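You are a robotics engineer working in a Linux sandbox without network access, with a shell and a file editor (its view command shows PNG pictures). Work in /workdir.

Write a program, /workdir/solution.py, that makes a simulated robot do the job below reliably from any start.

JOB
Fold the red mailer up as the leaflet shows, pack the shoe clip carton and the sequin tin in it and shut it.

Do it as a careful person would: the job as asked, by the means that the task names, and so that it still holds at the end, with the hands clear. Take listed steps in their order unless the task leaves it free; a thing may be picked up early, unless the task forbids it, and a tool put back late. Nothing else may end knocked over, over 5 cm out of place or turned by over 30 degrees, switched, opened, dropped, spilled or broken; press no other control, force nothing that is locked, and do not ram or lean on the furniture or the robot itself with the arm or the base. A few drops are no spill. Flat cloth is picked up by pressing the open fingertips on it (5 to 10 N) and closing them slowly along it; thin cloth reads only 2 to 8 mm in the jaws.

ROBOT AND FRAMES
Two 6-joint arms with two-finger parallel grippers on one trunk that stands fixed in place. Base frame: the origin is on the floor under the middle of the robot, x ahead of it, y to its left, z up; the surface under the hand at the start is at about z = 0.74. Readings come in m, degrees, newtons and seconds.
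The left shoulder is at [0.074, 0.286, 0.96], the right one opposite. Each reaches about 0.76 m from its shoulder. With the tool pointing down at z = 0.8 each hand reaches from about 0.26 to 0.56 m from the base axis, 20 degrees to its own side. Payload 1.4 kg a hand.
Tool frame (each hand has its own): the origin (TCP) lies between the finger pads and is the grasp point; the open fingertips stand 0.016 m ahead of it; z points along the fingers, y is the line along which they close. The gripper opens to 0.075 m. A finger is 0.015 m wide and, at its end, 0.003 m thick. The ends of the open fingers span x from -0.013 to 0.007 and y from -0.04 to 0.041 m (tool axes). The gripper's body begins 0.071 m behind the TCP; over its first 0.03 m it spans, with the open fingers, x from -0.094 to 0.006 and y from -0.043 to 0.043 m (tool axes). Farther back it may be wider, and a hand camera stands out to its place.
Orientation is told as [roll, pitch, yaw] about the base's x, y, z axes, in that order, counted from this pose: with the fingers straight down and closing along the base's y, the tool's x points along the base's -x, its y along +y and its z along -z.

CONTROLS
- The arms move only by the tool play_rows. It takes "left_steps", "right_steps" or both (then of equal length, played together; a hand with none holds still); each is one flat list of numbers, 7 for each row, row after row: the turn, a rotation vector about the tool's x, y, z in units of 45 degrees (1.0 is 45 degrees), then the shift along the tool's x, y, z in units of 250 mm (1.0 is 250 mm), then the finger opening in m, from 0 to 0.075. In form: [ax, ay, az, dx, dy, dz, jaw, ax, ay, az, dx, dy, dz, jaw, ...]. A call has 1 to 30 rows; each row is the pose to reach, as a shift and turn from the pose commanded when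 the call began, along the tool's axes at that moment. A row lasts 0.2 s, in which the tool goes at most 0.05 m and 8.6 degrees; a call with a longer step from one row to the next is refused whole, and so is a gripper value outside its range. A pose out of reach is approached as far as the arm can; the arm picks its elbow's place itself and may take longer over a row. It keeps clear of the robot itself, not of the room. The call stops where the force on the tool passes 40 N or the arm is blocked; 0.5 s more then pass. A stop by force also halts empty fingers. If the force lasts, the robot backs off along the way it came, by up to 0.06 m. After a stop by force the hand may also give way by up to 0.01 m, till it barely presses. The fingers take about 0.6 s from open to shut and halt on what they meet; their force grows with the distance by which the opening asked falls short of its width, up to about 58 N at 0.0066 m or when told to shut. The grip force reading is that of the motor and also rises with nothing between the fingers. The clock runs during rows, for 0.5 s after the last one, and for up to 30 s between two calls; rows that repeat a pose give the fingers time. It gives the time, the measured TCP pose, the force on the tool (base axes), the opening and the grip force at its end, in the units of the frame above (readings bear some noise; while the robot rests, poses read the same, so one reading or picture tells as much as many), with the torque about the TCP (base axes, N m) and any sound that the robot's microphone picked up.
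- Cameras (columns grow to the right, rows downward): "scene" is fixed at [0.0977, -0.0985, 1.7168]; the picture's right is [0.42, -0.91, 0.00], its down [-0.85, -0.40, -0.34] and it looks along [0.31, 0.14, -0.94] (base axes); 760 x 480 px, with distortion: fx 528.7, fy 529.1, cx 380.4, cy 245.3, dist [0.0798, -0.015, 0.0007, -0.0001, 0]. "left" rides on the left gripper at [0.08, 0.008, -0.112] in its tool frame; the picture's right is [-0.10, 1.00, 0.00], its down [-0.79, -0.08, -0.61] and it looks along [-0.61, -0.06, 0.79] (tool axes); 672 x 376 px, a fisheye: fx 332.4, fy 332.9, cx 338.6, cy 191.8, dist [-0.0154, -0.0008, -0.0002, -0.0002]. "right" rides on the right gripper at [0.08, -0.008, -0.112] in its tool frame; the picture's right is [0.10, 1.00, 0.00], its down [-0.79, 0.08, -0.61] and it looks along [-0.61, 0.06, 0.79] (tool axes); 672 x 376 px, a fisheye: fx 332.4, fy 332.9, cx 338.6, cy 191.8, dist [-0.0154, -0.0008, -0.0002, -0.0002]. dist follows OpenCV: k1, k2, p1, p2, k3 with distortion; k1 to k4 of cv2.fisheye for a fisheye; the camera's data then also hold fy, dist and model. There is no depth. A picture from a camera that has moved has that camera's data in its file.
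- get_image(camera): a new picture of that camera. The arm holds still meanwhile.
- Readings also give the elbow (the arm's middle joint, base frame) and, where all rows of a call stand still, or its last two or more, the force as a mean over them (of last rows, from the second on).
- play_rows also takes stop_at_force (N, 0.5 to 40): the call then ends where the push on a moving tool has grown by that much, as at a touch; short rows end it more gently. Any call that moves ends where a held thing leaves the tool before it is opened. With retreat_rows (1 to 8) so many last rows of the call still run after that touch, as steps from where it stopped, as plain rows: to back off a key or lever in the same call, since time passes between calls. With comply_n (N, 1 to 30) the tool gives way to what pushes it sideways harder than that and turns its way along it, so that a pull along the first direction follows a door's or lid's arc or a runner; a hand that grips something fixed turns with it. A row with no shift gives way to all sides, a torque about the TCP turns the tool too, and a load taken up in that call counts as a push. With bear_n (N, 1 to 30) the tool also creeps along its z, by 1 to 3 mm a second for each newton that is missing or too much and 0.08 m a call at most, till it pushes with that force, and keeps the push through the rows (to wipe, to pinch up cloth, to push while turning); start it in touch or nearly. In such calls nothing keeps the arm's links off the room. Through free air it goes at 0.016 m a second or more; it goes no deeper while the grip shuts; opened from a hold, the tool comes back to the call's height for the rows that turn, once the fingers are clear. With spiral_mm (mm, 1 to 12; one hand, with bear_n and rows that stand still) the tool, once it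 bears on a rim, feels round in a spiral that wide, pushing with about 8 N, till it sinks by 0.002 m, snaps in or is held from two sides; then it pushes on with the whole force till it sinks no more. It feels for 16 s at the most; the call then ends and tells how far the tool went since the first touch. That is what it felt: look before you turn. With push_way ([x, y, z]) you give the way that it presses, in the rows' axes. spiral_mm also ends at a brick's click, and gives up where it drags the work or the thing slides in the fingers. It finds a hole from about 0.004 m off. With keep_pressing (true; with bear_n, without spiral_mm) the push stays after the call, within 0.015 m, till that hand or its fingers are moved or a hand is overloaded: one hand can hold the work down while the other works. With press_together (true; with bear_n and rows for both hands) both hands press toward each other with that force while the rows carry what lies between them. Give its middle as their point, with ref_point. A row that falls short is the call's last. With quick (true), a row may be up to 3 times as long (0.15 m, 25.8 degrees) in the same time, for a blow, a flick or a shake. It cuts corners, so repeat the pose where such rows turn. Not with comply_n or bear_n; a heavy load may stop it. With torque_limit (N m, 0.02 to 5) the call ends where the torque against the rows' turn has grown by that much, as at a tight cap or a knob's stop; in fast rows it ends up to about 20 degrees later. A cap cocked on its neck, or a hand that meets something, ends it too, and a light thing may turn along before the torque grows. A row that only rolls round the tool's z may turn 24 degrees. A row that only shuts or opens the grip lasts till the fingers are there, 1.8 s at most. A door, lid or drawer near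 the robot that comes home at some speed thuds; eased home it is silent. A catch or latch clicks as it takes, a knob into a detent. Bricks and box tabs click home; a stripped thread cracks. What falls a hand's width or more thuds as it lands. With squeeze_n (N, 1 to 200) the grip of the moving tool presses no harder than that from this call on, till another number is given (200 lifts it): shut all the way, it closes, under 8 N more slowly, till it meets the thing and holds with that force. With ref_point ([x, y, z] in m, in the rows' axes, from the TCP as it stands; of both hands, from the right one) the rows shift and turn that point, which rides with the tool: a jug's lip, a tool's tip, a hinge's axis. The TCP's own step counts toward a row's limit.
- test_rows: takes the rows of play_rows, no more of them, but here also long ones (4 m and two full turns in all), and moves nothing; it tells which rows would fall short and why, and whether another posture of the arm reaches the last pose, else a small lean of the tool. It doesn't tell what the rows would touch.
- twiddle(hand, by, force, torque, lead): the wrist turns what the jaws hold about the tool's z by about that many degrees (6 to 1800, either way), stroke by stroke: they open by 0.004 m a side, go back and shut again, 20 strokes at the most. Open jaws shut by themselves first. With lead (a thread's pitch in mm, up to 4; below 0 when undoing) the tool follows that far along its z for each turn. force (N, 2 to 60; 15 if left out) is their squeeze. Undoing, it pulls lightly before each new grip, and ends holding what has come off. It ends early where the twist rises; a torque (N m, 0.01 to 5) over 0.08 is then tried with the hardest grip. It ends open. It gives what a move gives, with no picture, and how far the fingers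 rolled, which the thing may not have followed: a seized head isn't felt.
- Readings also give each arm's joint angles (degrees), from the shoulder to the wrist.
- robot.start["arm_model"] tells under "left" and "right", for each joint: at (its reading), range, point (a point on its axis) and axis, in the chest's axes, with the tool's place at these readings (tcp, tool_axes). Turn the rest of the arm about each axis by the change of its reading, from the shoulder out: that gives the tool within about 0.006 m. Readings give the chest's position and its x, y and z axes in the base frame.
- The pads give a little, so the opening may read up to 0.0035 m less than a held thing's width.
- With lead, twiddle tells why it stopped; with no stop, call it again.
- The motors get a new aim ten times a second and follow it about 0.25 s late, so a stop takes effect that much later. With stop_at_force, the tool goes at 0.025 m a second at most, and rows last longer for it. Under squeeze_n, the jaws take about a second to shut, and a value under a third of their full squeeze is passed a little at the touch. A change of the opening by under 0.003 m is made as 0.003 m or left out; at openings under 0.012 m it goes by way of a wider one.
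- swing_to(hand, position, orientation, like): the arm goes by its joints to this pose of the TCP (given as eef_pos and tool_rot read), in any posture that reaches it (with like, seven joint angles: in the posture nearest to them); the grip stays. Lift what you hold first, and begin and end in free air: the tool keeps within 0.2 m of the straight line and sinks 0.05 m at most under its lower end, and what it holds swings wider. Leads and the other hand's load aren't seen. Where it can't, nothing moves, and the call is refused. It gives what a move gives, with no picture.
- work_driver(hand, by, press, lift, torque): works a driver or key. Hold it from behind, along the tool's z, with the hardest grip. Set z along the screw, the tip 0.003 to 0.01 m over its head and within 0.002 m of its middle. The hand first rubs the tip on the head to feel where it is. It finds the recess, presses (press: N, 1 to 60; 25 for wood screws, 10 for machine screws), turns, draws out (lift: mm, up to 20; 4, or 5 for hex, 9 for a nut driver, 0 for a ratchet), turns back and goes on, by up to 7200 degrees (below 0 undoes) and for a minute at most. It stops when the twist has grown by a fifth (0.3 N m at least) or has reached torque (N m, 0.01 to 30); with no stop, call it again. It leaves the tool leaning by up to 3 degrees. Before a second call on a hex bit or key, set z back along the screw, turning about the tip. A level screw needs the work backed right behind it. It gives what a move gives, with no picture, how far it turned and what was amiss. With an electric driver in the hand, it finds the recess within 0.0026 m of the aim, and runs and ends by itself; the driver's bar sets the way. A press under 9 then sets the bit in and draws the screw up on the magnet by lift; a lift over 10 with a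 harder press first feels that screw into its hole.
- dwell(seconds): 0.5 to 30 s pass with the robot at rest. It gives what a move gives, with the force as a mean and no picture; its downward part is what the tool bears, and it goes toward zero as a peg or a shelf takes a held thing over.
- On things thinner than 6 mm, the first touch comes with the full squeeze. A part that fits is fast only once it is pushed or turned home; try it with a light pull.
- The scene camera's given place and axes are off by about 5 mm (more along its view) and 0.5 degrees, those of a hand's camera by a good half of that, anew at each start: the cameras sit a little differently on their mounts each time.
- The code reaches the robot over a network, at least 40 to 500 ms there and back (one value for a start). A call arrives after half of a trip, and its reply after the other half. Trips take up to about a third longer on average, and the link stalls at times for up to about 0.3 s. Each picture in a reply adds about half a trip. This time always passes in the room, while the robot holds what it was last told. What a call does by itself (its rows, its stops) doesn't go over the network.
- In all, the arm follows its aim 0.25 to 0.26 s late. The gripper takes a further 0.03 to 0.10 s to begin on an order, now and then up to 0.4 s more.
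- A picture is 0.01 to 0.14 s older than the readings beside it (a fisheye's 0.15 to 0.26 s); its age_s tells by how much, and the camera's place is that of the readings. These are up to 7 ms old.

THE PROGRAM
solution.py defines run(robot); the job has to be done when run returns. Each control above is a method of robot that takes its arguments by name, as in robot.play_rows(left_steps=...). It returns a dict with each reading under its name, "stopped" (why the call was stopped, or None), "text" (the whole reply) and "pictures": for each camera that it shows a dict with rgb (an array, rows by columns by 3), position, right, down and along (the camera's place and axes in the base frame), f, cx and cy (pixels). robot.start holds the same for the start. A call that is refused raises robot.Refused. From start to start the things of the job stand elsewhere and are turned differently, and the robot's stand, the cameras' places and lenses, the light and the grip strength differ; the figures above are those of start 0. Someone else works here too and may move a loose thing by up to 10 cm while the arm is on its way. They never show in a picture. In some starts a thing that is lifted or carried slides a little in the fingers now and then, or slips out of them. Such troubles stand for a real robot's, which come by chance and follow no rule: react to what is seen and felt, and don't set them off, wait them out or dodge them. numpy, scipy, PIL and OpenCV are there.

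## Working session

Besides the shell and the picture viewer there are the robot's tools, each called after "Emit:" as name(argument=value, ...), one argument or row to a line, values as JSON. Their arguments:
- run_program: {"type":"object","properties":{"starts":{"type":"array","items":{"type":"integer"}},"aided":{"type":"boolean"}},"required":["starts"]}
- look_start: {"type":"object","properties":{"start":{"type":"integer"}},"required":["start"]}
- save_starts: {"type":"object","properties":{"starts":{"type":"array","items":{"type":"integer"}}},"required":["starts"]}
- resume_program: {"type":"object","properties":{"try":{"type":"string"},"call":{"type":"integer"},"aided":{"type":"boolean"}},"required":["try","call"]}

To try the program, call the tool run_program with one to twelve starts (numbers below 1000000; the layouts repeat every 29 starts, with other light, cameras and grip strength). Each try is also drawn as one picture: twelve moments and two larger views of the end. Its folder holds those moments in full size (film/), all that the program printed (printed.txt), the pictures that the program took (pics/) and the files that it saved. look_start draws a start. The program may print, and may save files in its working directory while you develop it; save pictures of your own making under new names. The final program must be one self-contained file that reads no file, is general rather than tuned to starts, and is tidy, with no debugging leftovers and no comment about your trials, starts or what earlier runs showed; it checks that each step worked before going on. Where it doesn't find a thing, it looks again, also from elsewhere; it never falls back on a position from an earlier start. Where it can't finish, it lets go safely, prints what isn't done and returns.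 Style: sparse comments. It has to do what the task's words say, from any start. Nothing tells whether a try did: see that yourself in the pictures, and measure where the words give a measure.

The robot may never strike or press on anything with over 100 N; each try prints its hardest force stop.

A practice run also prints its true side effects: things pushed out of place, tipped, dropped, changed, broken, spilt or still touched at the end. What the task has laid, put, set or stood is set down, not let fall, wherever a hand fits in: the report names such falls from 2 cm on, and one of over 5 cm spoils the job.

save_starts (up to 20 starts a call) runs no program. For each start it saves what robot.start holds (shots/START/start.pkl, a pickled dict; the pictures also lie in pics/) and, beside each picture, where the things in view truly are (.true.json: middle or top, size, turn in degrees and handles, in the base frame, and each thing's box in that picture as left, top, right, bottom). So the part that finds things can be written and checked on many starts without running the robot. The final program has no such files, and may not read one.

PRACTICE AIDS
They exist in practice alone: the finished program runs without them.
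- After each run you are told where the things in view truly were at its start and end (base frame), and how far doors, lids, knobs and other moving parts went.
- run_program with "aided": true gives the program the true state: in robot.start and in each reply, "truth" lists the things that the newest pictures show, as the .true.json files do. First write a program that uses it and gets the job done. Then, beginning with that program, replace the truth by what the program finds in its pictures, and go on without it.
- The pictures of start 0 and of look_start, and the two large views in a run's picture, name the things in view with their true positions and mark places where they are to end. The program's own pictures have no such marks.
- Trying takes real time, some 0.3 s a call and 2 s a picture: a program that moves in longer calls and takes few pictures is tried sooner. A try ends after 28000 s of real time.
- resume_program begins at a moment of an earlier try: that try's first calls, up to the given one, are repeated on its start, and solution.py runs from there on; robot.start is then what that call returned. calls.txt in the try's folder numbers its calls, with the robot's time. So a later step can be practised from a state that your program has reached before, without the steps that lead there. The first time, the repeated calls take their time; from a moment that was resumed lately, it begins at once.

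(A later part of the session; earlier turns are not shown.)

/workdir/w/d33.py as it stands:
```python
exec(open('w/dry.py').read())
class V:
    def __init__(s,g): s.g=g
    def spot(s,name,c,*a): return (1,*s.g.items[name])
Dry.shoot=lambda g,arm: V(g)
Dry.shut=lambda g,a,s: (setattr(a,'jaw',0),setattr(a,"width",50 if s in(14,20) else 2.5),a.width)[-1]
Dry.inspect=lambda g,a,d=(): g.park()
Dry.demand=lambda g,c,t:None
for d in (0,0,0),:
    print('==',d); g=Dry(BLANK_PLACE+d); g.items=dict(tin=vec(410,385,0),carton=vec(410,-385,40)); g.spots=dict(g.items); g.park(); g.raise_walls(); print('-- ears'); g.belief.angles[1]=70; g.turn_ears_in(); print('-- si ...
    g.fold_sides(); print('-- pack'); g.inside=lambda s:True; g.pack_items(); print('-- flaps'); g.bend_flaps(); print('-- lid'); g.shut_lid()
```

```bash
cd /workdir && sed -i 's/^Dry.demand=/Dry.variant=lambda g,a:(4,5,3,1.25)\nDry.demand=/' w/d33.py && timeout 500 python w/d33.py 2>&1 | tail -40; cat src/x_dev.py src/f_run.py
```

```text
carry:169 r fr0@[-59 10 46] tip-fr0@[-59 10 46]
carry:170 r fr0 rt8 ri8 tip-fr0
release:174 r fr0@[-59 38 46] rt8@[-59 38 46] ri8@[-59 38 46] tip-fr0@[-59 38 46]
put_in:116 r W-tuck6@[10 0 16]
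put_in:119 r W-tuck6@[10 0 16]
-- flaps
carry:169 r fr0 tip-fr0
carry:170 r fr0 rt8 ri8 tip-fr0
hold_front:191 r fr0 rt8 ri8 tip-fr0
wing:163 l lw0@[47 43 113] tip-lw0@[26 55 114]
release:174 r fr0@[-59 38 46] rt8@[-59 38 46] ri8@[-59 38 46] tip-fr0@[-59 38 46]
carry:169 l fr0 tip-fr0
carry:170 l fr0 lt8 li8 tip-fr0
hold_front:191 l fr0 lt8 li8 tip-fr0
wing:163 r rw0@[54 43 113] tip-rw0@[34 55 117]
release:174 l fr0@[-59 38 46] lt8@[-59 38 46] li8@[-59 38 46] tip-fr0@[-59 38 46]
carry:169 r fr0@[-59 38 47] tip-fr0@[-59 38 47]
carry:170 r fr0 rt8 ri8 tip-fr0
hold_front:191 r fr0 rt8 ri8 tip-fr0
  route tuck:183 l n37 t0.2 room 99..-1..-1
tuck:184 l ext4@[92 9 178] tu6@[82 26 199] tip-tu0@[82 26 199]
  sweep20 l ext44 tu0
  sweep45 l tu0
  sweep70 l tu0
  sweep97 l tu0
  sweep124 l tu0
  sweep185 l tu0
  sweep200 l tu0
tuck:192 l tu3@[25 9 171]
carry:169 r fr0@[-52 30 46] tip-fr0@[-48 25 46]
carry:170 r fr0 rt8 ri8 tip-fr0
release:174 r fr0@[-59 38 46] rt8@[-59 38 46] ri8@[-59 38 46] tip-fr0@[-59 38 46] J10(6)@[-64 74 72]
-- lid
lower_lid:224 l tip-lid0@[49 0 109]
  sweep64 r tu7
  sweep72 r tu7
  sweep80 r lid7 tu7
lower_lid:229 r tip-lid0@[-32 12 80] tip-tu1@[-32 12 80]
close:239 r lid0@[-34 12 63] tu0@[-34 12 63] tip-lid0@[-33 12 72] tip-tu0@[-33 12 72]
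close:242 r tip-lid0@[-34 12 63]


import re, pickle, os, sys, time, copy
np.set_printoptions(precision=1, suppress=True, linewidth=220)
def ab(n): return ''.join(w[0] for w in n.split()) if ' ' in n else n[:2].replace('li','lid')
def ang(base=None,**k):
    a=np.zeros(16) if base is None else np.array(base,float)
    for n,v in k.items(): a[[ab(c) for c in CREASES].index(n)]=v
    return a
def ii(p): return '[%s]'%' '.join('%d'%round(x) for x in p)
TRUE={n:'red mailer '+(n+' wall' if n in('front','back') or n.endswith(('outer','inner')) else n.replace('top','wall top').replace('wing','lid wing').replace('tuck','tuck flap')) for n in CREASES}
_print=print
def print(*a,**k):
    if 'Dry' in globals() or 'samples' in globals() or globals().get('LOUD'): return _print(*a,**k)
    with open('log.txt','a') as f: _print(*a,file=f,**k)
class Spy:
    def __init__(s,robot):
        s._r=robot; s.start=robot.start; s.Refused=robot.Refused; s.truth={}; s.fresh=[]; s.n=0; s.clock=0; s.take(robot.start); s.shots=[]; s.last=np.zeros(16); s.lastp=np.zeros(4); s.text=''
    def take(s,r):
        s.clock=r.get('clock',s.clock); s.text=r['text']
        if 'truth' in r:
            for t in r['truth']: s.truth[t['name']]=t
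            s.fresh=[t['name'] for t in r['truth']]
        return r
    def __getattr__(s,k):
        def f(**a):
            s.n+=1; return s.take(getattr(s._r,k)(**a))
        return f
    def place(s):
        m=s.truth['red mailer']; return np.array([m['centre'][0]*1e3,m['centre'][1]*1e3,wrap(m['yaw']+90)])
    def item(s,n):
        for k,t in s.truth.items():
            if k.endswith(n): return np.array([t['centre'][0]*1e3,t['centre'][1]*1e3,t.get('yaw') or 0])
    def now(s): return np.array([s.truth[TRUE[n]]['now'] if TRUE[n] in s.truth else 0 for n in CREASES])
    def news(s):
        if 'red mailer' not in s.truth: return ''
        a=s.now(); k=np.abs(a-s.last)>1.5; s.last=np.where(k,a,s.last); p=np.r_[s.place(),s.truth['red mailer'].get('tilt') or 0]
        t=' '.join('%s%.0f'%(ab(n),x) for n,x,c in zip(CREASES,a,k) if c)
        if np.abs(p-s.lastp).max()>1.5: s.lastp=p; t+=' box'+ii(p)
        return t
class Dev(Job):
    fix=True; quiet=True; keep=True
    def __init__(g,robot):
        if robot.start['clock']>0: g.restore(Spy(robot))
        else: super().__init__(Spy(robot)); g.off=None
        g.L,g.R=g.arms
    def save(g):
        rest={k:v for k,v in g.__dict__.items() if k in('spots','off')}
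        pickle.dump(dict(arms=[a.__dict__ for a in g.arms],x=g.belief.x,P=g.belief.P,truth=g.robot.truth,n=g.robot.n,clock=g.robot.clock,rest=rest,locked=[a.name for a in g.locked]),open('state_%d.pkl'%g.robot.n,'wb'))
    def restore(g,spy):
        import base64; s=min((pickle.loads(base64.b64decode(t)) for t in STATES),key=lambda s:abs(s['clock']-spy.clock)+np.abs(s['arms'][0]['q']-Arm(spy.start,'left').q).sum()*99); g.robot=spy; spy.n=s['n']; spy.truth={**s['truth'],**spy.truth}; g.heard=''
        g.left,g.right=g.arms=[Arm.__new__(Arm) for _ in 'lr']; g.spots={}; g.carried=None; g.stops=0; g.off=s.get('more',{}).get('off'); g.__dict__.update(s.get('rest',{}))
        for a,d in zip(g.arms,s['arms']): a.__dict__.update(d)
        g.locked={a for a in g.arms if a.name in s.get('locked',())}
        g.belief=Belief(g.arms); g.belief.x[:]=s['x']; g.belief.P=s['P']
        if abs(s['clock']-spy.clock)>2: print('CLOCK',s['clock'],spy.clock)
    def variant(g,arm):
        k=(int(abs(g.robot.start['left_eef_pos'][0])*1e4)+(arm.side>0))%3; print('VARIANT',k)
        return [(3.5,3.5,2,1),(5,6,4,1),(4,5,3,1.25)][k]
    def where(g):
        f=sys._getframe(2); o=[]
        while f and f.f_code.co_name!='run':
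            if f.f_code.co_name not in('go','wait','move','look','tell','see','sweep','settle','travel','shut','shoot','<listcomp>','<genexpr>','demand'): o.append(f.f_code.co_name)
            f=f.f_back
        return o[0] if o else 'run'
    def tell(g,tag,arms=(),force=False):
        t=''; news=g.robot.news(); heard=re.sub(r'stops so far: \d+(, the hardest at \d+ N)?','',g.heard[getattr(g,'told',0) if len(g.heard)>=getattr(g,'told',0) else 0:]).strip()[:130]
        for a in arms:
            e=g.axes(a).T@(a.pose()[0]-a.aim[0]); t+=' %s%se%s'%(a.name[0],ii(g.aim(a).p),ii(e))+(' MISS%.0f'%a.miss if getattr(a,'miss',0)>1 else '')+(' w%.1f'%a.width if abs(a.width-a.jaw)>2 else '')+(' F%.0f'%F if (F:=np.linalg.norm(eval((re.findall(a.name+r'_ft_force: (.*)',g.robot.text) or ['0'])[0])))>24 else '')
            force|=F>30 or np.abs(e).max()>9 or getattr(a,'miss',0)>1
        g.save()
        if news or heard or force or not g.quiet: print('#%d %s%s | %s %s'%(g.robot.n,tag,t,news,heard))
        g.told=len(g.heard)
        if hasattr(g,'watch') and np.abs(g.robot.place()-g.watch[0]).max()>g.watch[1]: del g.watch; raise Stop('box moved')
    def move(g,paths,*a,**k):
        ok=super().move(paths,*a,**k); g.tell(g.where(),list(paths)); return ok
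    def wait(g,s=.5): super().wait(s); g.tell('wait')
    def shoot(g,arm):
        v=super().shoot(arm); b=g.belief
        g.robot.shots.append(dict(n=g.robot.n,name=arm.name if arm else 'scene',where=g.where(),x=b.x.copy(),P=b.P.copy(),arms=[(a.q,a.lead,a.width) for a in g.arms],loads=[a.load for a in g.arms],truth=copy.deepcopy(g.robot.truth),fresh=g.robot.fresh,now=g.robot.now()))
        pickle.dump(g.robot.shots,open('shots.pkl','wb')); spot=v.spot
        def told(name,*a):
            r=spot(name,*a); t=g.robot.item(name)
            print('#%d %s spot %s %s %.2f %s err%s'%(g.robot.n,g.where(),arm.name[0] if arm else 's',name,r[0],ii(r[1:]),'' if t is None else ii(np.r_[r[1:3]-t[:2],wrap(2*(r[3]-t[2]))/2*(name!='tin')]))); return r
        v.spot=told; return v
    def compare(g,tag,ok=True):
        b=g.belief
        if 'red mailer' not in g.robot.truth: g.tell(tag+ii(b.place)+ii(b.angles),force=True); return ok
        off=b.place-g.robot.place(); da=b.angles-g.robot.now(); jump=0*off if g.off is None else off-g.off
        bad=np.abs(jump*[1,1,2]).max()>7 or not ok; wrong=(np.abs(da)>np.where([n.endswith(('top','inner')) for n in CREASES],25,10))
        g.tell('%s %s off%s %s'%(tag,'' if ok else 'NOFIT',off,' '.join('%s%+.0f'%(ab(n),d) for n,d in zip(CREASES,da) if abs(d)>4))+(' WRONG' if bad or wrong.any() else ''),force=True)
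        if g.fix and g.off is not None:
            if bad: b.reset(b.PLACE,g.robot.place()+g.off,[2,2,1])
            for i in np.nonzero(wrong)[0]: b.reset([b.ANGLES.start+i],g.robot.now()[i],2)
            ok=True
        if not bad: g.off=off
        g.save(); return ok
    def see(g,arms,doubtful):
        t=time.process_time(); n=len(g.robot.shots); ok=super().see(arms,doubtful)
        for s in g.robot.shots[n:]: s['group']=n; s['doubtful']=[CREASES[g.crease(arms[0],name)] for name in doubtful]
        pickle.dump(g.robot.shots,open('shots.pkl','wb'))
        return g.compare('%s see%.2f t%.0f'%(g.where(),g.belief.share,time.process_time()-t),ok)
    def calibrate(g,*a):
        super().calibrate(*a); g.off=None; g.compare('calibrated '+str([a.errors[:6] for a in g.arms]).replace('array',''))
    def demand(g,c,t):
        if not c: print('#%d DEMAND %s:'%(g.robot.n,g.where()),t,g.robot.text[-150:] if 'short' in t else '')
        if not c and getattr(g,'strict',False): raise Stop(t)
        super().demand(c,t)
    def play_stages(g,a=0,b=9):
        try:
            for name,f in g.stages()[a:b]:
                print('== #%d t%.0f %s'%(g.robot.n,g.robot.clock,name)); f()
        except (Failed,Stop) as e: print('FAILED',e); _print('FAILED',name,e)
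        _print(g.robot.n,ii(g.robot.now()))
        print('== #%d t%.0f end'%(g.robot.n,g.robot.clock),ii(g.robot.place()) if g.robot.truth else '',ii(g.robot.now()))
class Stop(Exception): pass


def run(robot):
    job = Job(robot)
    stages = job.stages()
    try:
        while stages:
            stages[0][1]()
            del stages[0]
    except (Failed, robot.Refused) as failure:
        print('Stopped: %s. Not done: %s.' % (failure, '; '.join(name for name, _ in stages)))
        job.give_up()
    else:
        print('The mailer is folded, packed and shut.')
```

```bash
cd /workdir && ./mk w/e55.py && tail -5 solution.py
```

```text
class Stop(Exception): pass
def run(robot):
    Dev.fix=False
    g=Dev(robot); g.play_stages()
STATES=[]
```

Emit:
run_program(
  starts=[29,30,31,32,33,34,36,37,41,45,50,55],
  aided=true,
)

```text
start 29: the program ran to its end; ended at 1302 s after 691 calls; force stops 0; side effects: none; picture: runs/103_start29/film.png
truly, at the start (base frame, m): red mailer middle [0.334, -0.085, 0.741], turned -80.0 degrees; shoe clip carton middle [0.344, -0.351, 0.748], turned 165.0 degrees; red mailer inside top [0.337, -0.085, 0.743], turned -80.0 degrees; sequin tin middle [0.37, 0.195, 0.748], turned -64.0 degrees; red mailer right inner wall middle [0.365, -0.266, 0.741], turned to -0.0 degrees (shut 90.0, open 0.0); red mailer left outer wall middle [0.313, 0.031, 0.741], turned to -0.0 degrees (shut 90.0, open 0.0); red mailer left wall top middle [0.307, 0.063, 0.741], turned to -0.0 degrees (shut 90.0, open 0.0); red mailer left front ear middle [0.237, 0.007, 0.741], turned to -0.0 degrees (shut 90.0, open 0.0); red mailer right wall top middle [0.36, -0.234, 0.741], turned to -0.0 degrees (shut 90.0, open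 0.0); red mailer left inner wall middle [0.302, 0.095, 0.741], turned to -0.0 degrees (shut 90.0, open 0.0); red mailer right outer wall middle [0.354, -0.202, 0.741], turned to -0.0 degrees (shut 90.0, open 0.0); red mailer right front ear middle [0.274, -0.205, 0.741], turned to -0.0 degrees (shut 90.0, open 0.0); red mailer left back ear middle [0.393, 0.034, 0.741], turned to 0.0 degrees (shut 90.0, open 0.0); red mailer front wall middle [0.254, -0.099, 0.741], turned to 0.0 degrees (shut 90.0, open 0.0); red mailer right back ear middle [0.43, -0.178, 0.741], turned to 0.0 degrees (shut 90.0, open 0.0); red mailer back wall middle [0.413, -0.071, 0.741], turned to -0.0 degrees (shut 90.0, open 0.0)
truly, at the end (base frame, m): red mailer middle [0.409, -0.002, 0.741], turned -68.0 degrees; red mailer left wall top middle [0.376, 0.077, 0.801], turned to 85.2 degrees (shut 90.0, open 0.0); red mailer right wall top middle [0.441, -0.08, 0.8], turned to 91.1 degrees (shut 90.0, open 0.0); red mailer left outer wall middle [0.375, 0.08, 0.771], turned to 89.5 degrees (shut 90.0, open 0.0); red mailer left inner wall middle [0.378, 0.074, 0.772], turned to 94.0 degrees (shut 90.0, open 0.0); red mailer right outer wall middle [0.443, -0.083, 0.771], turned to 89.5 degrees (shut 90.0, open 0.0); red mailer right inner wall middle [0.44, -0.077, 0.772], turned to 88.2 degrees (shut 90.0, open 0.0); red mailer right lid wing middle [0.437, -0.068, 0.777], turned to 103.1 degrees (shut 90.0, open 0.0); red mailer front wall middle [0.361, -0.021, 0.771], turned to 89.2 degrees (shut 90.0, open 0.0); red mailer tuck flap middle [0.364, -0.02, 0.77], turned to 88.1 degrees (shut 90.0, open 0.0); red mailer lid middle [0.409, -0.001, 0.798], turned to 91.5 degrees (shut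 90.0, open 0.0); red mailer back wall middle [0.456, 0.018, 0.771], turned to 91.2 degrees (shut 90.0, open 0.0); napkin middle [0.591, 0.511, 0.756], its own corners [[0.727, 0.509, 0.741], [0.627, 0.469, 0.742], [0.501, 0.572, 0.741], [0.607, 0.633, 0.741]], 31% lying open; mailer leaflet middle [0.759, -0.036, 0.873], turned -95.0 degrees
truly, parts that move: red mailer right inner wall turns from 90 (shut) to 0 (open) degrees: -0 at the start, -0.1 to 110.9 on the way, 88.2 at the end; red mailer left outer wall turns from 90 (shut) to 0 (open) degrees: -0 at the start, -0.3 to 93 on the way, 89.5 at the end; red mailer left wall top turns from 90 (shut) to 0 (open) degrees: -0 at the start, -0 to 87.3 on the way, 85.2 at the end; red mailer left front ear turns from 90 (shut) to 0 (open) degrees: -0 at the start, -19.4 to 158.8 on the way, 89.4 at the end; red mailer right wall top turns from 90 (shut) to 0 (open) degrees: -0 at the start, -0 to 98.1 on the way, 91.1 at the end; red mailer left inner wall turns from 90 (shut) to 0 (open) degrees: -0 at the start, -0.1 to 110.8 on the way, 94 at the end; red mailer right outer wall turns from 90 (shut) to 0 (open) degrees: -0 at the start, -0.2 to 90.4 on the way, 89.5 at the end; red mailer right front ear turns from 90 (shut) to 0 (open) degrees: -0 at the start, -22.4 to 155.7 on the way, 89.4 at the end
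691 [89 91 92 88 89 89 90 85 94 103 89 89 90 91 88 103]

start 30: the program ran to its end; ended at 1285 s after 678 calls; force stops 0; side effects: none; picture: runs/103_start30/film.png
truly, at the start (base frame, m): red mailer middle [0.305, 0.02, 0.741], turned -104.0 degrees; shoe clip carton middle [0.412, -0.326, 0.748], turned 68.0 degrees; red mailer inside top [0.309, 0.019, 0.743], turned -104.0 degrees; sequin tin middle [0.393, 0.295, 0.748], turned -112.0 degrees; red mailer left outer wall middle [0.333, 0.135, 0.741], turned to -0.0 degrees (shut 90.0, open 0.0); red mailer right inner wall middle [0.261, -0.157, 0.741], turned to -0.0 degrees (shut 90.0, open 0.0); red mailer right wall top middle [0.269, -0.126, 0.741], turned to -0.0 degrees (shut 90.0, open 0.0); red mailer left wall top middle [0.341, 0.167, 0.741], turned to -0.0 degrees (shut 90.0, open 0.0); red mailer left front ear middle [0.253, 0.144, 0.741], turned to -0.0 degrees (shut 90.0, open 0.0); red mailer right outer wall middle [0.277, -0.094, 0.741], turned to -0.0 degrees (shut 90.0, open 0.0); red mailer right back ear middle [0.357, -0.103, 0.741], turned to 0.0 degrees (shut 90.0, open 0.0); red mailer left inner wall middle [0.349, 0.198, 0.741], turned to -0.0 degrees (shut 90.0, open 0.0); red mailer left back ear middle [0.408, 0.106, 0.741], turned to 0.0 degrees (shut 90.0, open 0.0); red mailer front wall middle [0.227, 0.039, 0.741], turned to 0.0 degrees (shut 90.0, open 0.0); red mailer right front ear middle [0.202, -0.065, 0.741], turned to -0.0 degrees (shut 90.0, open 0.0); red mailer right lid wing middle [0.437, -0.114, 0.741], turned to 0.0 degrees (shut 90.0, open 0.0)
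truly, at the end (base frame, m): red mailer left wall top middle [0.376, 0.076, 0.801], turned to 88.2 degrees (shut 90.0, open 0.0); red mailer right wall top middle [0.439, -0.083, 0.8], turned to 90.8 degrees (shut 90.0, open 0.0); red mailer left outer wall middle [0.375, 0.079, 0.771], turned to 89.5 degrees (shut 90.0, open 0.0); red mailer right outer wall middle [0.441, -0.086, 0.771], turned to 89.5 degrees (shut 90.0, open 0.0); red mailer left inner wall middle [0.378, 0.072, 0.772], turned to 91.1 degrees (shut 90.0, open 0.0); red mailer right inner wall middle [0.438, -0.079, 0.772], turned to 88.5 degrees (shut 90.0, open 0.0); red mailer front wall middle [0.36, -0.023, 0.771], turned to 89.2 degrees (shut 90.0, open 0.0); red mailer tuck flap middle [0.362, -0.022, 0.77], turned to 88.0 degrees (shut 90.0, open 0.0); red mailer lid middle [0.408, -0.003, 0.798], turned to 91.5 degrees (shut 90.0, open 0.0); red mailer back wall middle [0.455, 0.015, 0.771], turned to 91.2 degrees (shut 90.0, open 0.0); laundry tub middle [0.62, -0.592, 0.785], turned 0.0 degrees; blue t-shirt middle [0.629, -0.595, 0.776], its own corners (two of the hem, then the upper outer ends) [[0.625, -0.516, 0.745], [0.633, -0.588, 0.745], [0.531, -0.644, 0.745], [0.706, -0.54, 0.745]], the middle of its top edge [0.606, -0.679, 0.749], 20% lying open; napkin middle [0.591, 0.611, 0.756], its own corners [[0.727, 0.609, 0.741], [0.627, 0.569, 0.742], [0.501, 0.672, 0.741], [0.607, 0.733, 0.741]], 31% lying open; mailer leaflet middle [0.763, 0.019, 0.873], turned -88.0 degrees
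truly, parts that move: red mailer left outer wall turns from 90 (shut) to 0 (open) degrees: -0 at the start, -0.3 to 93 on the way, 89.5 at the end; red mailer right inner wall turns from 90 (shut) to 0 (open) degrees: -0 at the start, -0.1 to 109.5 on the way, 88.5 at the end; red mailer right wall top turns from 90 (shut) to 0 (open) degrees: -0 at the start, -0.2 to 98.3 on the way, 90.8 at the end; red mailer left wall top turns from 90 (shut) to 0 (open) degrees: -0 at the start, -0 to 90.5 on the way, 88.2 at the end; red mailer left front ear turns from 90 (shut) to 0 (open) degrees: -0 at the start, -19.9 to 153.4 on the way, 89.4 at the end; red mailer right outer wall turns from 90 (shut) to 0 (open) degrees: -0 at the start, -0.2 to 90.4 on the way, 89.5 at the end; red mailer right back ear turns from 90 (shut) to 0 (open) degrees: 0 at the start, -1.1 to 141.8 on the way, 89.4 at the end; red mailer left inner wall turns from 90 (shut) to 0 (open) degrees: -0 at the start, -0.1 to 110.4 on the way, 91.1 at the end
678 [89 91 92 88 89 89 90 88 91 103 89 89 90 91 88 103]

start 31: the program ran to its end; ended at 1385 s after 703 calls; force stops 0; side effects: none; picture: runs/103_start31/film.png
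truly, at the start (base frame, m): red mailer middle [0.435, -0.092, 0.741], turned -101.0 degrees; shoe clip carton middle [0.517, -0.404, 0.748], turned -3.0 degrees; red mailer inside top [0.439, -0.093, 0.743], turned -101.0 degrees; sequin tin middle [0.481, 0.206, 0.748], turned -104.0 degrees; napkin middle [0.691, 0.461, 0.756], its own corners [[0.827, 0.459, 0.741], [0.727, 0.419, 0.742], [0.601, 0.522, 0.741], [0.707, 0.583, 0.741]], 31% lying open; red mailer right inner wall middle [0.399, -0.271, 0.741], turned to -0.0 degrees (shut 90.0, open 0.0); red mailer right wall top middle [0.406, -0.24, 0.741], turned to -0.0 degrees (shut 90.0, open 0.0); red mailer right front ear middle [0.336, -0.181, 0.741], turned to -0.0 degrees (shut 90.0, open 0.0); red mailer right outer wall middle [0.412, -0.207, 0.741], turned to -0.0 degrees (shut 90.0, open 0.0); red mailer left inner wall middle [0.471, 0.087, 0.741], turned to -0.0 degrees (shut 90.0, open 0.0)
truly, at the end (base frame, m): red mailer middle [0.418, 0.0, 0.741], turned -66.0 degrees; red mailer left wall top middle [0.383, 0.078, 0.801], turned to 85.4 degrees (shut 90.0, open 0.0); red mailer left outer wall middle [0.382, 0.081, 0.771], turned to 89.5 degrees (shut 90.0, open 0.0); red mailer right wall top middle [0.453, -0.078, 0.8], turned to 91.1 degrees (shut 90.0, open 0.0); red mailer left inner wall middle [0.385, 0.074, 0.772], turned to 93.9 degrees (shut 90.0, open 0.0); red mailer right outer wall middle [0.454, -0.081, 0.771], turned to 89.5 degrees (shut 90.0, open 0.0); red mailer right inner wall middle [0.451, -0.074, 0.772], turned to 88.2 degrees (shut 90.0, open 0.0); red mailer front wall middle [0.371, -0.021, 0.771], turned to 89.2 degrees (shut 90.0, open 0.0); red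 mailer tuck flap middle [0.373, -0.02, 0.77], turned to 88.1 degrees (shut 90.0, open 0.0); red mailer back wall middle [0.464, 0.021, 0.771], turned to 91.2 degrees (shut 90.0, open 0.0); red mailer lid middle [0.418, 0.0, 0.798], turned to 91.5 degrees (shut 90.0, open 0.0); napkin middle [0.691, 0.461, 0.756], its own corners [[0.827, 0.459, 0.741], [0.727, 0.419, 0.742], [0.601, 0.522, 0.741], [0.707, 0.583, 0.741]], 31% lying open
truly, parts that move: red mailer right inner wall turns from 90 (shut) to 0 (open) degrees: -0 at the start, -0.1 to 109.8 on the way, 88.2 at the end; red mailer right wall top turns from 90 (shut) to 0 (open) degrees: -0 at the start, -0 to 98.1 on the way, 91.1 at the end; red mailer right front ear turns from 90 (shut) to 0 (open) degrees: -0 at the start, -22.9 to 158.6 on the way, 89.4 at the end; red mailer right outer wall turns from 90 (shut) to 0 (open) degrees: -0 at the start, -0.3 to 90.4 on the way, 89.5 at the end; red mailer left inner wall turns from 90 (shut) to 0 (open) degrees: -0 at the start, -0 to 111.9 on the way, 93.9 at the end; red mailer right back ear turns from 90 (shut) to 0 (open) degrees: 0 at the start, -1.1 to 145.6 on the way, 89.4 at the end; red mailer front wall turns from 90 (shut) to 0 (open) degrees: 0 at the start, 0 to 144.5 on the way, 89.2 at the end; red mailer left front ear turns from 90 (shut) to 0 (open) degrees: -0 at the start, -19.6 to 156.1 on the way, 89.4 at the end
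703 [89 91 92 88 89 89 90 85 94 103 89 89 90 91 88 103]

start 32: the program ran to its end; ended at 1433 s after 722 calls; force stops 0; side effects: none; picture: runs/103_start32/film.png
truly, at the start (base frame, m): red mailer middle [0.429, 0.121, 0.741], turned -109.0 degrees; shoe clip carton middle [0.463, -0.22, 0.748], turned 52.0 degrees; red mailer inside top [0.432, 0.119, 0.743], turned -109.0 degrees; sequin tin middle [0.465, 0.395, 0.748], turned -94.0 degrees; laundry tub middle [0.67, -0.542, 0.785], turned 0.0 degrees; blue t-shirt middle [0.68, -0.545, 0.776], its own corners (two of the hem, then the upper outer ends) [[0.675, -0.466, 0.745], [0.683, -0.538, 0.745], [0.581, -0.594, 0.745], [0.756, -0.49, 0.745]], the middle of its top edge [0.657, -0.629, 0.749], 20% lying open; red mailer left front ear middle [0.389, 0.248, 0.741], turned to -0.0 degrees (shut 90.0, open 0.0); red mailer left inner wall middle [0.489, 0.293, 0.741], turned to -0.0 degrees (shut 90.0, open 0.0); red mailer left wall top middle [0.478, 0.263, 0.741], turned to -0.0 degrees (shut 90.0, open 0.0); red mailer left outer wall middle [0.467, 0.232, 0.741], turned to -0.0 degrees (shut 90.0, open 0.0)
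truly, at the end (base frame, m): red mailer left wall top middle [0.382, 0.083, 0.801], turned to 87.2 degrees (shut 90.0, open 0.0); red mailer right wall top middle [0.451, -0.073, 0.8], turned to 91.5 degrees (shut 90.0, open 0.0); red mailer left outer wall middle [0.381, 0.086, 0.771], turned to 89.5 degrees (shut 90.0, open 0.0); red mailer left inner wall middle [0.384, 0.079, 0.772], turned to 92.0 degrees (shut 90.0, open 0.0); red mailer right outer wall middle [0.453, -0.076, 0.771], turned to 89.5 degrees (shut 90.0, open 0.0); red mailer right inner wall middle [0.45, -0.07, 0.772], turned to 87.8 degrees (shut 90.0, open 0.0); red mailer front wall middle [0.369, -0.016, 0.771], turned to 89.2 degrees (shut 90.0, open 0.0); red mailer tuck flap middle [0.372, -0.015, 0.77], turned to 88.1 degrees (shut 90.0, open 0.0); red mailer lid middle [0.417, 0.005, 0.798], turned to 91.5 degrees (shut 90.0, open 0.0); red mailer back wall middle [0.463, 0.025, 0.771], turned to 91.2 degrees (shut 90.0, open 0.0); laundry tub middle [0.67, -0.542, 0.785], turned 0.0 degrees; blue t-shirt middle [0.68, -0.545, 0.776], its own corners (two of the hem, then the upper outer ends) [[0.675, -0.466, 0.745], [0.683, -0.538, 0.745], [0.581, -0.594, 0.745], [0.756, -0.49, 0.745]], the middle of its top edge [0.657, -0.629, 0.749], 20% lying open
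truly, parts that move: red mailer left front ear turns from 90 (shut) to 0 (open) degrees: -0 at the start, -19.6 to 156.1 on the way, 89.4 at the end; red mailer left inner wall turns from 90 (shut) to 0 (open) degrees: -0 at the start, -0.1 to 111.6 on the way, 92 at the end; red mailer left wall top turns from 90 (shut) to 0 (open) degrees: -0 at the start, -0.4 to 89.8 on the way, 87.2 at the end; red mailer left outer wall turns from 90 (shut) to 0 (open) degrees: -0 at the start, -0.2 to 92.9 on the way, 89.5 at the end; red mailer front wall turns from 90 (shut) to 0 (open) degrees: 0 at the start, 0 to 144.5 on the way, 89.2 at the end; red mailer right front ear turns from 90 (shut) to 0 (open) degrees: -0 at the start, -23.3 to 157.9 on the way, 89.4 at the end; red mailer right inner wall turns from 90 (shut) to 0 (open) degrees: -0 at the start, -0 to 110.6 on the way, 87.8 at the end; red mailer left back ear turns from 90 (shut) to 0 (open) degrees: 0 at the start, -17.8 to 146.4 on the way, 89.4 at the end
722 [89 91 92 88 89 89 90 87 92 103 89 89 90 92 88 103]

start 33: the program ran to its end; ended at 1720 s after 764 calls; force stops 2, the hardest at 40 N; side effects: none; picture: runs/103_start33/film.png
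truly, at the start (base frame, m): red mailer middle [0.475, -0.055, 0.741], turned -51.0 degrees; shoe clip carton middle [0.548, -0.405, 0.748], turned -132.0 degrees; red mailer inside top [0.479, -0.052, 0.743], turned -51.0 degrees; sequin tin middle [0.507, 0.264, 0.748], turned -60.0 degrees; red mailer left inner wall middle [0.36, 0.087, 0.741], turned to -0.0 degrees (shut 90.0, open 0.0); red mailer left wall top middle [0.38, 0.063, 0.741], turned to -0.0 degrees (shut 90.0, open 0.0); red mailer left outer wall middle [0.401, 0.037, 0.741], turned to -0.0 degrees (shut 90.0, open 0.0); red mailer left front ear middle [0.346, -0.021, 0.741], turned to -0.0 degrees (shut 90.0, open 0.0); red mailer left back ear middle [0.47, 0.079, 0.741], turned to 0.0 degrees (shut 90.0, open 0.0); red mailer front wall middle [0.413, -0.105, 0.741], turned to 0.0 degrees (shut 90.0, open 0.0); red mailer left lid wing middle [0.538, 0.123, 0.741], turned to 0.0 degrees (shut 90.0, open 0.0); red mailer back wall middle [0.539, -0.003, 0.741], turned to -0.0 degrees (shut 90.0, open 0.0); red mailer lid middle [0.6, 0.046, 0.741], turned to -0.0 degrees (shut 90.0, open 0.0); red mailer right front ear middle [0.481, -0.188, 0.741], turned to -0.0 degrees (shut 90.0, open 0.0); red mailer right outer wall middle [0.55, -0.146, 0.741], turned to -0.0 degrees (shut 90.0, open 0.0); red mailer right back ear middle [0.605, -0.088, 0.741], turned to 0.0 degrees (shut 90.0, open 0.0)
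truly, at the end (base frame, m): red mailer middle [0.424, -0.004, 0.741], turned -90.0 degrees; shoe clip carton middle [0.433, -0.011, 0.751], turned -90.0 degrees; red mailer inside top [0.428, -0.004, 0.743], turned -90.0 degrees; sequin tin middle [0.432, 0.004, 0.768], turned -49.0 degrees; red mailer right lid wing middle [0.463, -0.098, 0.851], turned to 41.3 degrees (shut 90.0, open 0.0); red mailer right wall top middle [0.424, -0.09, 0.801], turned to 90.0 degrees (shut 90.0, open 0.0); red mailer left wall top middle [0.424, 0.081, 0.801], turned to 85.5 degrees (shut 90.0, open 0.0); red mailer left lid wing middle [0.457, 0.068, 0.851], turned to 103.0 degrees (shut 90.0, open 0.0); red mailer right outer wall middle [0.424, -0.093, 0.771], turned to 89.5 degrees (shut 90.0, open 0.0); red mailer left outer wall middle [0.424, 0.084, 0.771], turned to 89.5 degrees (shut 90.0, open 0.0); red mailer right inner wall middle [0.424, -0.086, 0.772], turned to 89.3 degrees (shut 90.0, open 0.0); red mailer left inner wall middle [0.424, 0.077, 0.772], turned to 93.8 degrees (shut 90.0, open 0.0); red mailer lid middle [0.478, -0.004, 0.85], turned to -1.2 degrees (shut 90.0, open 0.0); red mailer tuck flap middle [0.48, -0.004, 0.926], turned to -0.3 degrees (shut 90.0, open 0.0); red mailer front wall middle [0.372, -0.004, 0.771], turned to 89.1 degrees (shut 90.0, open 0.0); red mailer back wall middle [0.476, -0.004, 0.771], turned to 89.3 degrees (shut 90.0, open 0.0)
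truly, parts that move: red mailer left inner wall turns from 90 (shut) to 0 (open) degrees: -0 at the start, -0 to 110.2 on the way, 93.8 at the end; red mailer left wall top turns from 90 (shut) to 0 (open) degrees: -0 at the start, -2.6 to 87.7 on the way, 85.5 at the end; red mailer left outer wall turns from 90 (shut) to 0 (open) degrees: -0 at the start, -0.3 to 92.2 on the way, 89.5 at the end; red mailer left front ear turns from 90 (shut) to 0 (open) degrees: -0 at the start, -19.5 to 154.9 on the way, 89.4 at the end; red mailer left back ear turns from 90 (shut) to 0 (open) degrees: 0 at the start, -19.1 to 140.4 on the way, 89.4 at the end; red mailer front wall turns from 90 (shut) to 0 (open) degrees: 0 at the start, 0 to 144.4 on the way, 89.1 at the end; red mailer left lid wing turns from 90 (shut) to 0 (open) degrees: 0 at the start, -11.3 to 172 on the way, 103 at the end; red mailer back wall turns from 90 (shut) to 0 (open) degrees: -0 at the start, -0.1 to 141.5 on the way, 89.3 at the end
FAILED bending the wings and the tuck flap it did not work in 5 tries
764 [89 89 -1 0 89 89 90 86 94 103 89 89 90 90 89 41]

start 34: the program ran to its end; ended at 1333 s after 729 calls; force stops 0; side effects: none; picture: runs/103_start34/film.png
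truly, at the start (base frame, m): red mailer middle [0.474, -0.001, 0.741], turned -111.0 degrees; shoe clip carton middle [0.481, -0.411, 0.748], turned 129.0 degrees; red mailer inside top [0.478, -0.002, 0.743], turned -111.0 degrees; sequin tin middle [0.493, 0.251, 0.748], turned -76.0 degrees; red mailer front wall middle [0.399, 0.028, 0.741], turned to 0.0 degrees (shut 90.0, open 0.0); red mailer left front ear middle [0.438, 0.128, 0.741], turned to -0.0 degrees (shut 90.0, open 0.0); red mailer right front ear middle [0.362, -0.073, 0.741], turned to -0.0 degrees (shut 90.0, open 0.0); red mailer left outer wall middle [0.516, 0.11, 0.741], turned to -0.0 degrees (shut 90.0, open 0.0); red mailer left wall top middle [0.528, 0.14, 0.741], turned to -0.0 degrees (shut 90.0, open 0.0); red mailer right inner wall middle [0.41, -0.172, 0.741], turned to -0.0 degrees (shut 90.0, open 0.0); red mailer right wall top middle [0.421, -0.142, 0.741], turned to -0.0 degrees (shut 90.0, open 0.0); red mailer right outer wall middle [0.433, -0.111, 0.741], turned to -0.0 degrees (shut 90.0, open 0.0); red mailer left inner wall middle [0.539, 0.17, 0.741], turned to -0.0 degrees (shut 90.0, open 0.0); red mailer back wall middle [0.55, -0.03, 0.741], turned to -0.0 degrees (shut 90.0, open 0.0); red mailer left back ear middle [0.587, 0.072, 0.741], turned to 0.0 degrees (shut 90.0, open 0.0); red mailer right back ear middle [0.511, -0.129, 0.741], turned to 0.0 degrees (shut 90.0, open 0.0)
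truly, at the end (base frame, m): red mailer middle [0.418, 0.001, 0.741], turned -69.0 degrees; red mailer left wall top middle [0.387, 0.08, 0.801], turned to 83.9 degrees (shut 90.0, open 0.0); red mailer right wall top middle [0.449, -0.079, 0.8], turned to 92.3 degrees (shut 90.0, open 0.0); red mailer left outer wall middle [0.386, 0.083, 0.771], turned to 89.6 degrees (shut 90.0, open 0.0); red mailer right outer wall middle [0.451, -0.082, 0.771], turned to 89.5 degrees (shut 90.0, open 0.0); red mailer left inner wall middle [0.389, 0.077, 0.773], turned to 95.3 degrees (shut 90.0, open 0.0); red mailer right inner wall middle [0.448, -0.075, 0.772], turned to 87.0 degrees (shut 90.0, open 0.0); red mailer front wall middle [0.37, -0.018, 0.771], turned to 89.2 degrees (shut 90.0, open 0.0); red mailer tuck flap middle [0.373, -0.017, 0.77], turned to 88.0 degrees (shut 90.0, open 0.0); red mailer lid middle [0.419, 0.001, 0.798], turned to 91.5 degrees (shut 90.0, open 0.0); red mailer back wall middle [0.466, 0.019, 0.771], turned to 91.2 degrees (shut 90.0, open 0.0); napkin middle [0.69, 0.511, 0.756], its own corners [[0.826, 0.51, 0.741], [0.727, 0.47, 0.742], [0.6, 0.572, 0.741], [0.706, 0.633, 0.741]], 31% lying open
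truly, parts that move: red mailer front wall turns from 90 (shut) to 0 (open) degrees: 0 at the start, 0 to 144.6 on the way, 89.2 at the end; red mailer left front ear turns from 90 (shut) to 0 (open) degrees: -0 at the start, -19.7 to 158 on the way, 89.4 at the end; red mailer right front ear turns from 90 (shut) to 0 (open) degrees: -0 at the start, -23.6 to 154.3 on the way, 89.4 at the end; red mailer left outer wall turns from 90 (shut) to 0 (open) degrees: -0 at the start, -0.2 to 93.5 on the way, 89.6 at the end; red mailer left wall top turns from 90 (shut) to 0 (open) degrees: -0 at the start, -0 to 86.5 on the way, 83.9 at the end; red mailer right inner wall turns from 90 (shut) to 0 (open) degrees: -0 at the start, -0.1 to 101.7 on the way, 87 at the end; red mailer right wall top turns from 90 (shut) to 0 (open) degrees: -0 at the start, -1.1 to 98.3 on the way, 92.3 at the end; red mailer right outer wall turns from 90 (shut) to 0 (open) degrees: -0 at the start, -0.2 to 90.4 on the way, 89.5 at the end
729 [89 91 92 88 89 89 90 84 95 103 89 89 90 92 87 103]

start 36: the program ran to its end; ended at 1413 s after 764 calls; force stops 0; side effects: none; picture: runs/103_start36/film.png
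truly, at the start (base frame, m): red mailer middle [0.392, 0.059, 0.741], turned -91.0 degrees; shoe clip carton middle [0.505, -0.282, 0.748], turned -129.0 degrees; red mailer inside top [0.396, 0.059, 0.743], turned -91.0 degrees; sequin tin middle [0.476, 0.313, 0.748], turned -119.0 degrees; red mailer left inner wall middle [0.394, 0.242, 0.741], turned to -0.0 degrees (shut 90.0, open 0.0); red mailer left wall top middle [0.394, 0.21, 0.741], turned to -0.0 degrees (shut 90.0, open 0.0); red mailer right inner wall middle [0.39, -0.123, 0.741], turned to -0.0 degrees (shut 90.0, open 0.0); red mailer left front ear middle [0.314, 0.168, 0.741], turned to -0.0 degrees (shut 90.0, open 0.0); red mailer left outer wall middle [0.393, 0.177, 0.741], turned to -0.0 degrees (shut 90.0, open 0.0); napkin middle [0.69, 0.611, 0.756], its own corners [[0.826, 0.61, 0.741], [0.727, 0.57, 0.742], [0.6, 0.672, 0.741], [0.706, 0.733, 0.741]], 31% lying open; red mailer right wall top middle [0.391, -0.091, 0.741], turned to -0.0 degrees (shut 90.0, open 0.0)
truly, at the end (base frame, m): red mailer left wall top middle [0.372, 0.083, 0.801], turned to 87.8 degrees (shut 90.0, open 0.0); red mailer right wall top middle [0.443, -0.072, 0.8], turned to 90.8 degrees (shut 90.0, open 0.0); red mailer left outer wall middle [0.37, 0.086, 0.771], turned to 89.5 degrees (shut 90.0, open 0.0); red mailer left inner wall middle [0.373, 0.079, 0.772], turned to 91.5 degrees (shut 90.0, open 0.0); red mailer right outer wall middle [0.444, -0.075, 0.771], turned to 89.5 degrees (shut 90.0, open 0.0); red mailer right inner wall middle [0.441, -0.069, 0.772], turned to 88.5 degrees (shut 90.0, open 0.0); red mailer front wall middle [0.36, -0.016, 0.771], turned to 89.2 degrees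 (shut 90.0, open 0.0); red mailer tuck flap middle [0.363, -0.015, 0.77], turned to 88.1 degrees (shut 90.0, open 0.0); red mailer back wall middle [0.453, 0.026, 0.771], turned to 91.2 degrees (shut 90.0, open 0.0); red mailer lid middle [0.408, 0.005, 0.798], turned to 91.5 degrees (shut 90.0, open 0.0)
truly, parts that move: red mailer left inner wall turns from 90 (shut) to 0 (open) degrees: -0 at the start, -0 to 111.8 on the way, 91.5 at the end; red mailer left wall top turns from 90 (shut) to 0 (open) degrees: -0 at the start, -0 to 90.2 on the way, 87.8 at the end; red mailer right inner wall turns from 90 (shut) to 0 (open) degrees: -0 at the start, -0.1 to 108.9 on the way, 88.5 at the end; red mailer left front ear turns from 90 (shut) to 0 (open) degrees: -0 at the start, -20.2 to 155.8 on the way, 89.4 at the end; red mailer left outer wall turns from 90 (shut) to 0 (open) degrees: -0 at the start, -0.3 to 92.4 on the way, 89.5 at the end; red mailer right wall top turns from 90 (shut) to 0 (open) degrees: -0 at the start, -0.4 to 98.2 on the way, 90.8 at the end; red mailer left back ear turns from 90 (shut) to 0 (open) degrees: 0 at the start, -17.1 to 141.5 on the way, 89.4 at the end; red mailer front wall turns from 90 (shut) to 0 (open) degrees: 0 at the start, 0 to 144.7 on the way, 89.2 at the end
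764 [89 91 92 88 89 89 90 88 92 103 89 89 90 91 88 103]

start 37: the program ran to its end; ended at 1552 s after 717 calls; force stops 1, the hardest at 40 N; side effects: none; picture: runs/103_start37/film.png
truly, at the start (base frame, m): red mailer middle [0.344, -0.078, 0.741], turned -105.0 degrees; shoe clip carton middle [0.424, -0.365, 0.748], turned 110.0 degrees; red mailer inside top [0.348, -0.079, 0.743], turned -105.0 degrees; sequin tin middle [0.445, 0.215, 0.748], turned -113.0 degrees; red mailer right wall top middle [0.305, -0.224, 0.741], turned to -0.0 degrees (shut 90.0, open 0.0); red mailer left front ear middle [0.295, 0.046, 0.741], turned to -0.0 degrees (shut 90.0, open 0.0); red mailer right outer wall middle [0.314, -0.192, 0.741], turned to -0.0 degrees (shut 90.0, open 0.0); red mailer right inner wall middle [0.297, -0.255, 0.741], turned to -0.0 degrees (shut 90.0, open 0.0); red mailer right back ear middle [0.393, -0.203, 0.741], turned to 0.0 degrees (shut 90.0, open 0.0); red mailer front wall middle [0.266, -0.058, 0.741], turned to 0.0 degrees (shut 90.0, open 0.0); red mailer left outer wall middle [0.374, 0.036, 0.741], turned to -0.0 degrees (shut 90.0, open 0.0); red mailer right front ear middle [0.24, -0.162, 0.741], turned to -0.0 degrees (shut 90.0, open 0.0); red mailer left wall top middle [0.383, 0.067, 0.741], turned to -0.0 degrees (shut 90.0, open 0.0); red mailer left inner wall middle [0.391, 0.098, 0.741], turned to -0.0 degrees (shut 90.0, open 0.0); red mailer right lid wing middle [0.474, -0.215, 0.741], turned to 0.0 degrees (shut 90.0, open 0.0); red mailer back wall middle [0.422, -0.099, 0.741], turned to -0.0 degrees (shut 90.0, open 0.0)
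truly, at the end (base frame, m): red mailer middle [0.41, -0.007, 0.741], turned -67.0 degrees; red mailer right wall top middle [0.444, -0.086, 0.8], turned to 91.6 degrees (shut 90.0, open 0.0); red mailer left wall top middle [0.377, 0.071, 0.801], turned to 85.2 degrees (shut 90.0, open 0.0); red mailer right outer wall middle [0.445, -0.089, 0.771], turned to 89.5 degrees (shut 90.0, open 0.0); red mailer left outer wall middle [0.376, 0.074, 0.771], turned to 89.5 degrees (shut 90.0, open 0.0); red mailer right inner wall middle [0.442, -0.082, 0.772], turned to 87.7 degrees (shut 90.0, open 0.0); red mailer left inner wall middle [0.378, 0.068, 0.772], turned to 94.0 degrees (shut 90.0, open 0.0); red mailer front wall middle [0.362, -0.027, 0.771], turned to 89.2 degrees (shut 90.0, open 0.0); red mailer tuck flap middle [0.365, -0.026, 0.77], turned to 88.1 degrees (shut 90.0, open 0.0); red mailer lid middle [0.411, -0.007, 0.798], turned to 91.5 degrees (shut 90.0, open 0.0); red mailer back wall middle [0.457, 0.013, 0.771], turned to 91.2 degrees (shut 90.0, open 0.0); napkin middle [0.641, 0.511, 0.756], its own corners [[0.777, 0.509, 0.741], [0.677, 0.469, 0.742], [0.551, 0.572, 0.741], [0.657, 0.633, 0.741]], 31% lying open
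truly, parts that move: red mailer right wall top turns from 90 (shut) to 0 (open) degrees: -0 at the start, -0.8 to 98.3 on the way, 91.6 at the end; red mailer left front ear turns from 90 (shut) to 0 (open) degrees: -0 at the start, -20.2 to 162.7 on the way, 89.4 at the end; red mailer right outer wall turns from 90 (shut) to 0 (open) degrees: -0 at the start, -0.2 to 90.4 on the way, 89.5 at the end; red mailer right inner wall turns from 90 (shut) to 0 (open) degrees: -0 at the start, -0.1 to 111.7 on the way, 87.7 at the end; red mailer right back ear turns from 90 (shut) to 0 (open) degrees: 0 at the start, -1.1 to 146.9 on the way, 89.4 at the end; red mailer front wall turns from 90 (shut) to 0 (open) degrees: 0 at the start, 0 to 144.7 on the way, 89.2 at the end; red mailer left outer wall turns from 90 (shut) to 0 (open) degrees: -0 at the start, -0.3 to 92.5 on the way, 89.5 at the end; red mailer right front ear turns from 90 (shut) to 0 (open) degrees: -0 at the start, -23 to 156.1 on the way, 89.4 at the end
717 [89 91 92 88 89 89 90 85 94 103 89 89 90 92 88 103]

start 41: the program ran to its end; ended at 1521 s after 750 calls; force stops 0; side effects: none; picture: runs/103_start41/film.png
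truly, at the start (base frame, m): red mailer middle [0.479, -0.153, 0.741], turned -113.0 degrees; shoe clip carton middle [0.482, -0.505, 0.748], turned -138.0 degrees; red mailer inside top [0.483, -0.155, 0.743], turned -113.0 degrees; sequin tin middle [0.446, 0.175, 0.748], turned -97.0 degrees; red mailer right front ear middle [0.364, -0.221, 0.741], turned to -0.0 degrees (shut 90.0, open 0.0); red mailer right wall top middle [0.421, -0.292, 0.741], turned to -0.0 degrees (shut 90.0, open 0.0); red mailer right outer wall middle [0.433, -0.262, 0.741], turned to -0.0 degrees (shut 90.0, open 0.0); red mailer right inner wall middle [0.408, -0.322, 0.741], turned to -0.0 degrees (shut 90.0, open 0.0); red mailer front wall middle [0.405, -0.122, 0.741], turned to 0.0 degrees (shut 90.0, open 0.0); red mailer right back ear middle [0.511, -0.283, 0.741], turned to 0.0 degrees (shut 90.0, open 0.0); red mailer back wall middle [0.554, -0.185, 0.741], turned to -0.0 degrees (shut 90.0, open 0.0); red mailer left front ear middle [0.447, -0.023, 0.741], turned to -0.0 degrees (shut 90.0, open 0.0); red mailer left outer wall middle [0.525, -0.044, 0.741], turned to -0.0 degrees (shut 90.0, open 0.0); red mailer right lid wing middle [0.589, -0.306, 0.741], turned to 0.0 degrees (shut 90.0, open 0.0); red mailer lid middle [0.627, -0.215, 0.741], turned to -0.0 degrees (shut 90.0, open 0.0); red mailer left wall top middle [0.538, -0.014, 0.741], turned to -0.0 degrees (shut 90.0, open 0.0)
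truly, at the end (base frame, m): red mailer middle [0.424, 0.002, 0.741], turned -66.0 degrees; red mailer left wall top middle [0.39, 0.08, 0.801], turned to 85.1 degrees (shut 90.0, open 0.0); red mailer left outer wall middle [0.389, 0.083, 0.771], turned to 89.5 degrees (shut 90.0, open 0.0); red mailer left inner wall middle [0.392, 0.076, 0.772], turned to 94.1 degrees (shut 90.0, open 0.0); red mailer right wall top middle [0.458, -0.076, 0.8], turned to 90.6 degrees (shut 90.0, open 0.0); red mailer right outer wall middle [0.46, -0.079, 0.771], turned to 89.5 degrees (shut 90.0, open 0.0); red mailer right inner wall middle [0.457, -0.073, 0.772], turned to 88.7 degrees (shut 90.0, open 0.0); red mailer front wall middle [0.377, -0.019, 0.771], turned to 89.3 degrees (shut 90.0, open 0.0); red mailer tuck flap middle [0.38, -0.018, 0.77], turned to 88.0 degrees (shut 90.0, open 0.0); red mailer lid middle [0.425, 0.002, 0.798], turned to 91.5 degrees (shut 90.0, open 0.0); red mailer back wall middle [0.471, 0.022, 0.771], turned to 91.1 degrees (shut 90.0, open 0.0); napkin middle [0.691, 0.461, 0.756], its own corners [[0.827, 0.459, 0.741], [0.727, 0.419, 0.742], [0.601, 0.522, 0.741], [0.707, 0.583, 0.741]], 31% lying open
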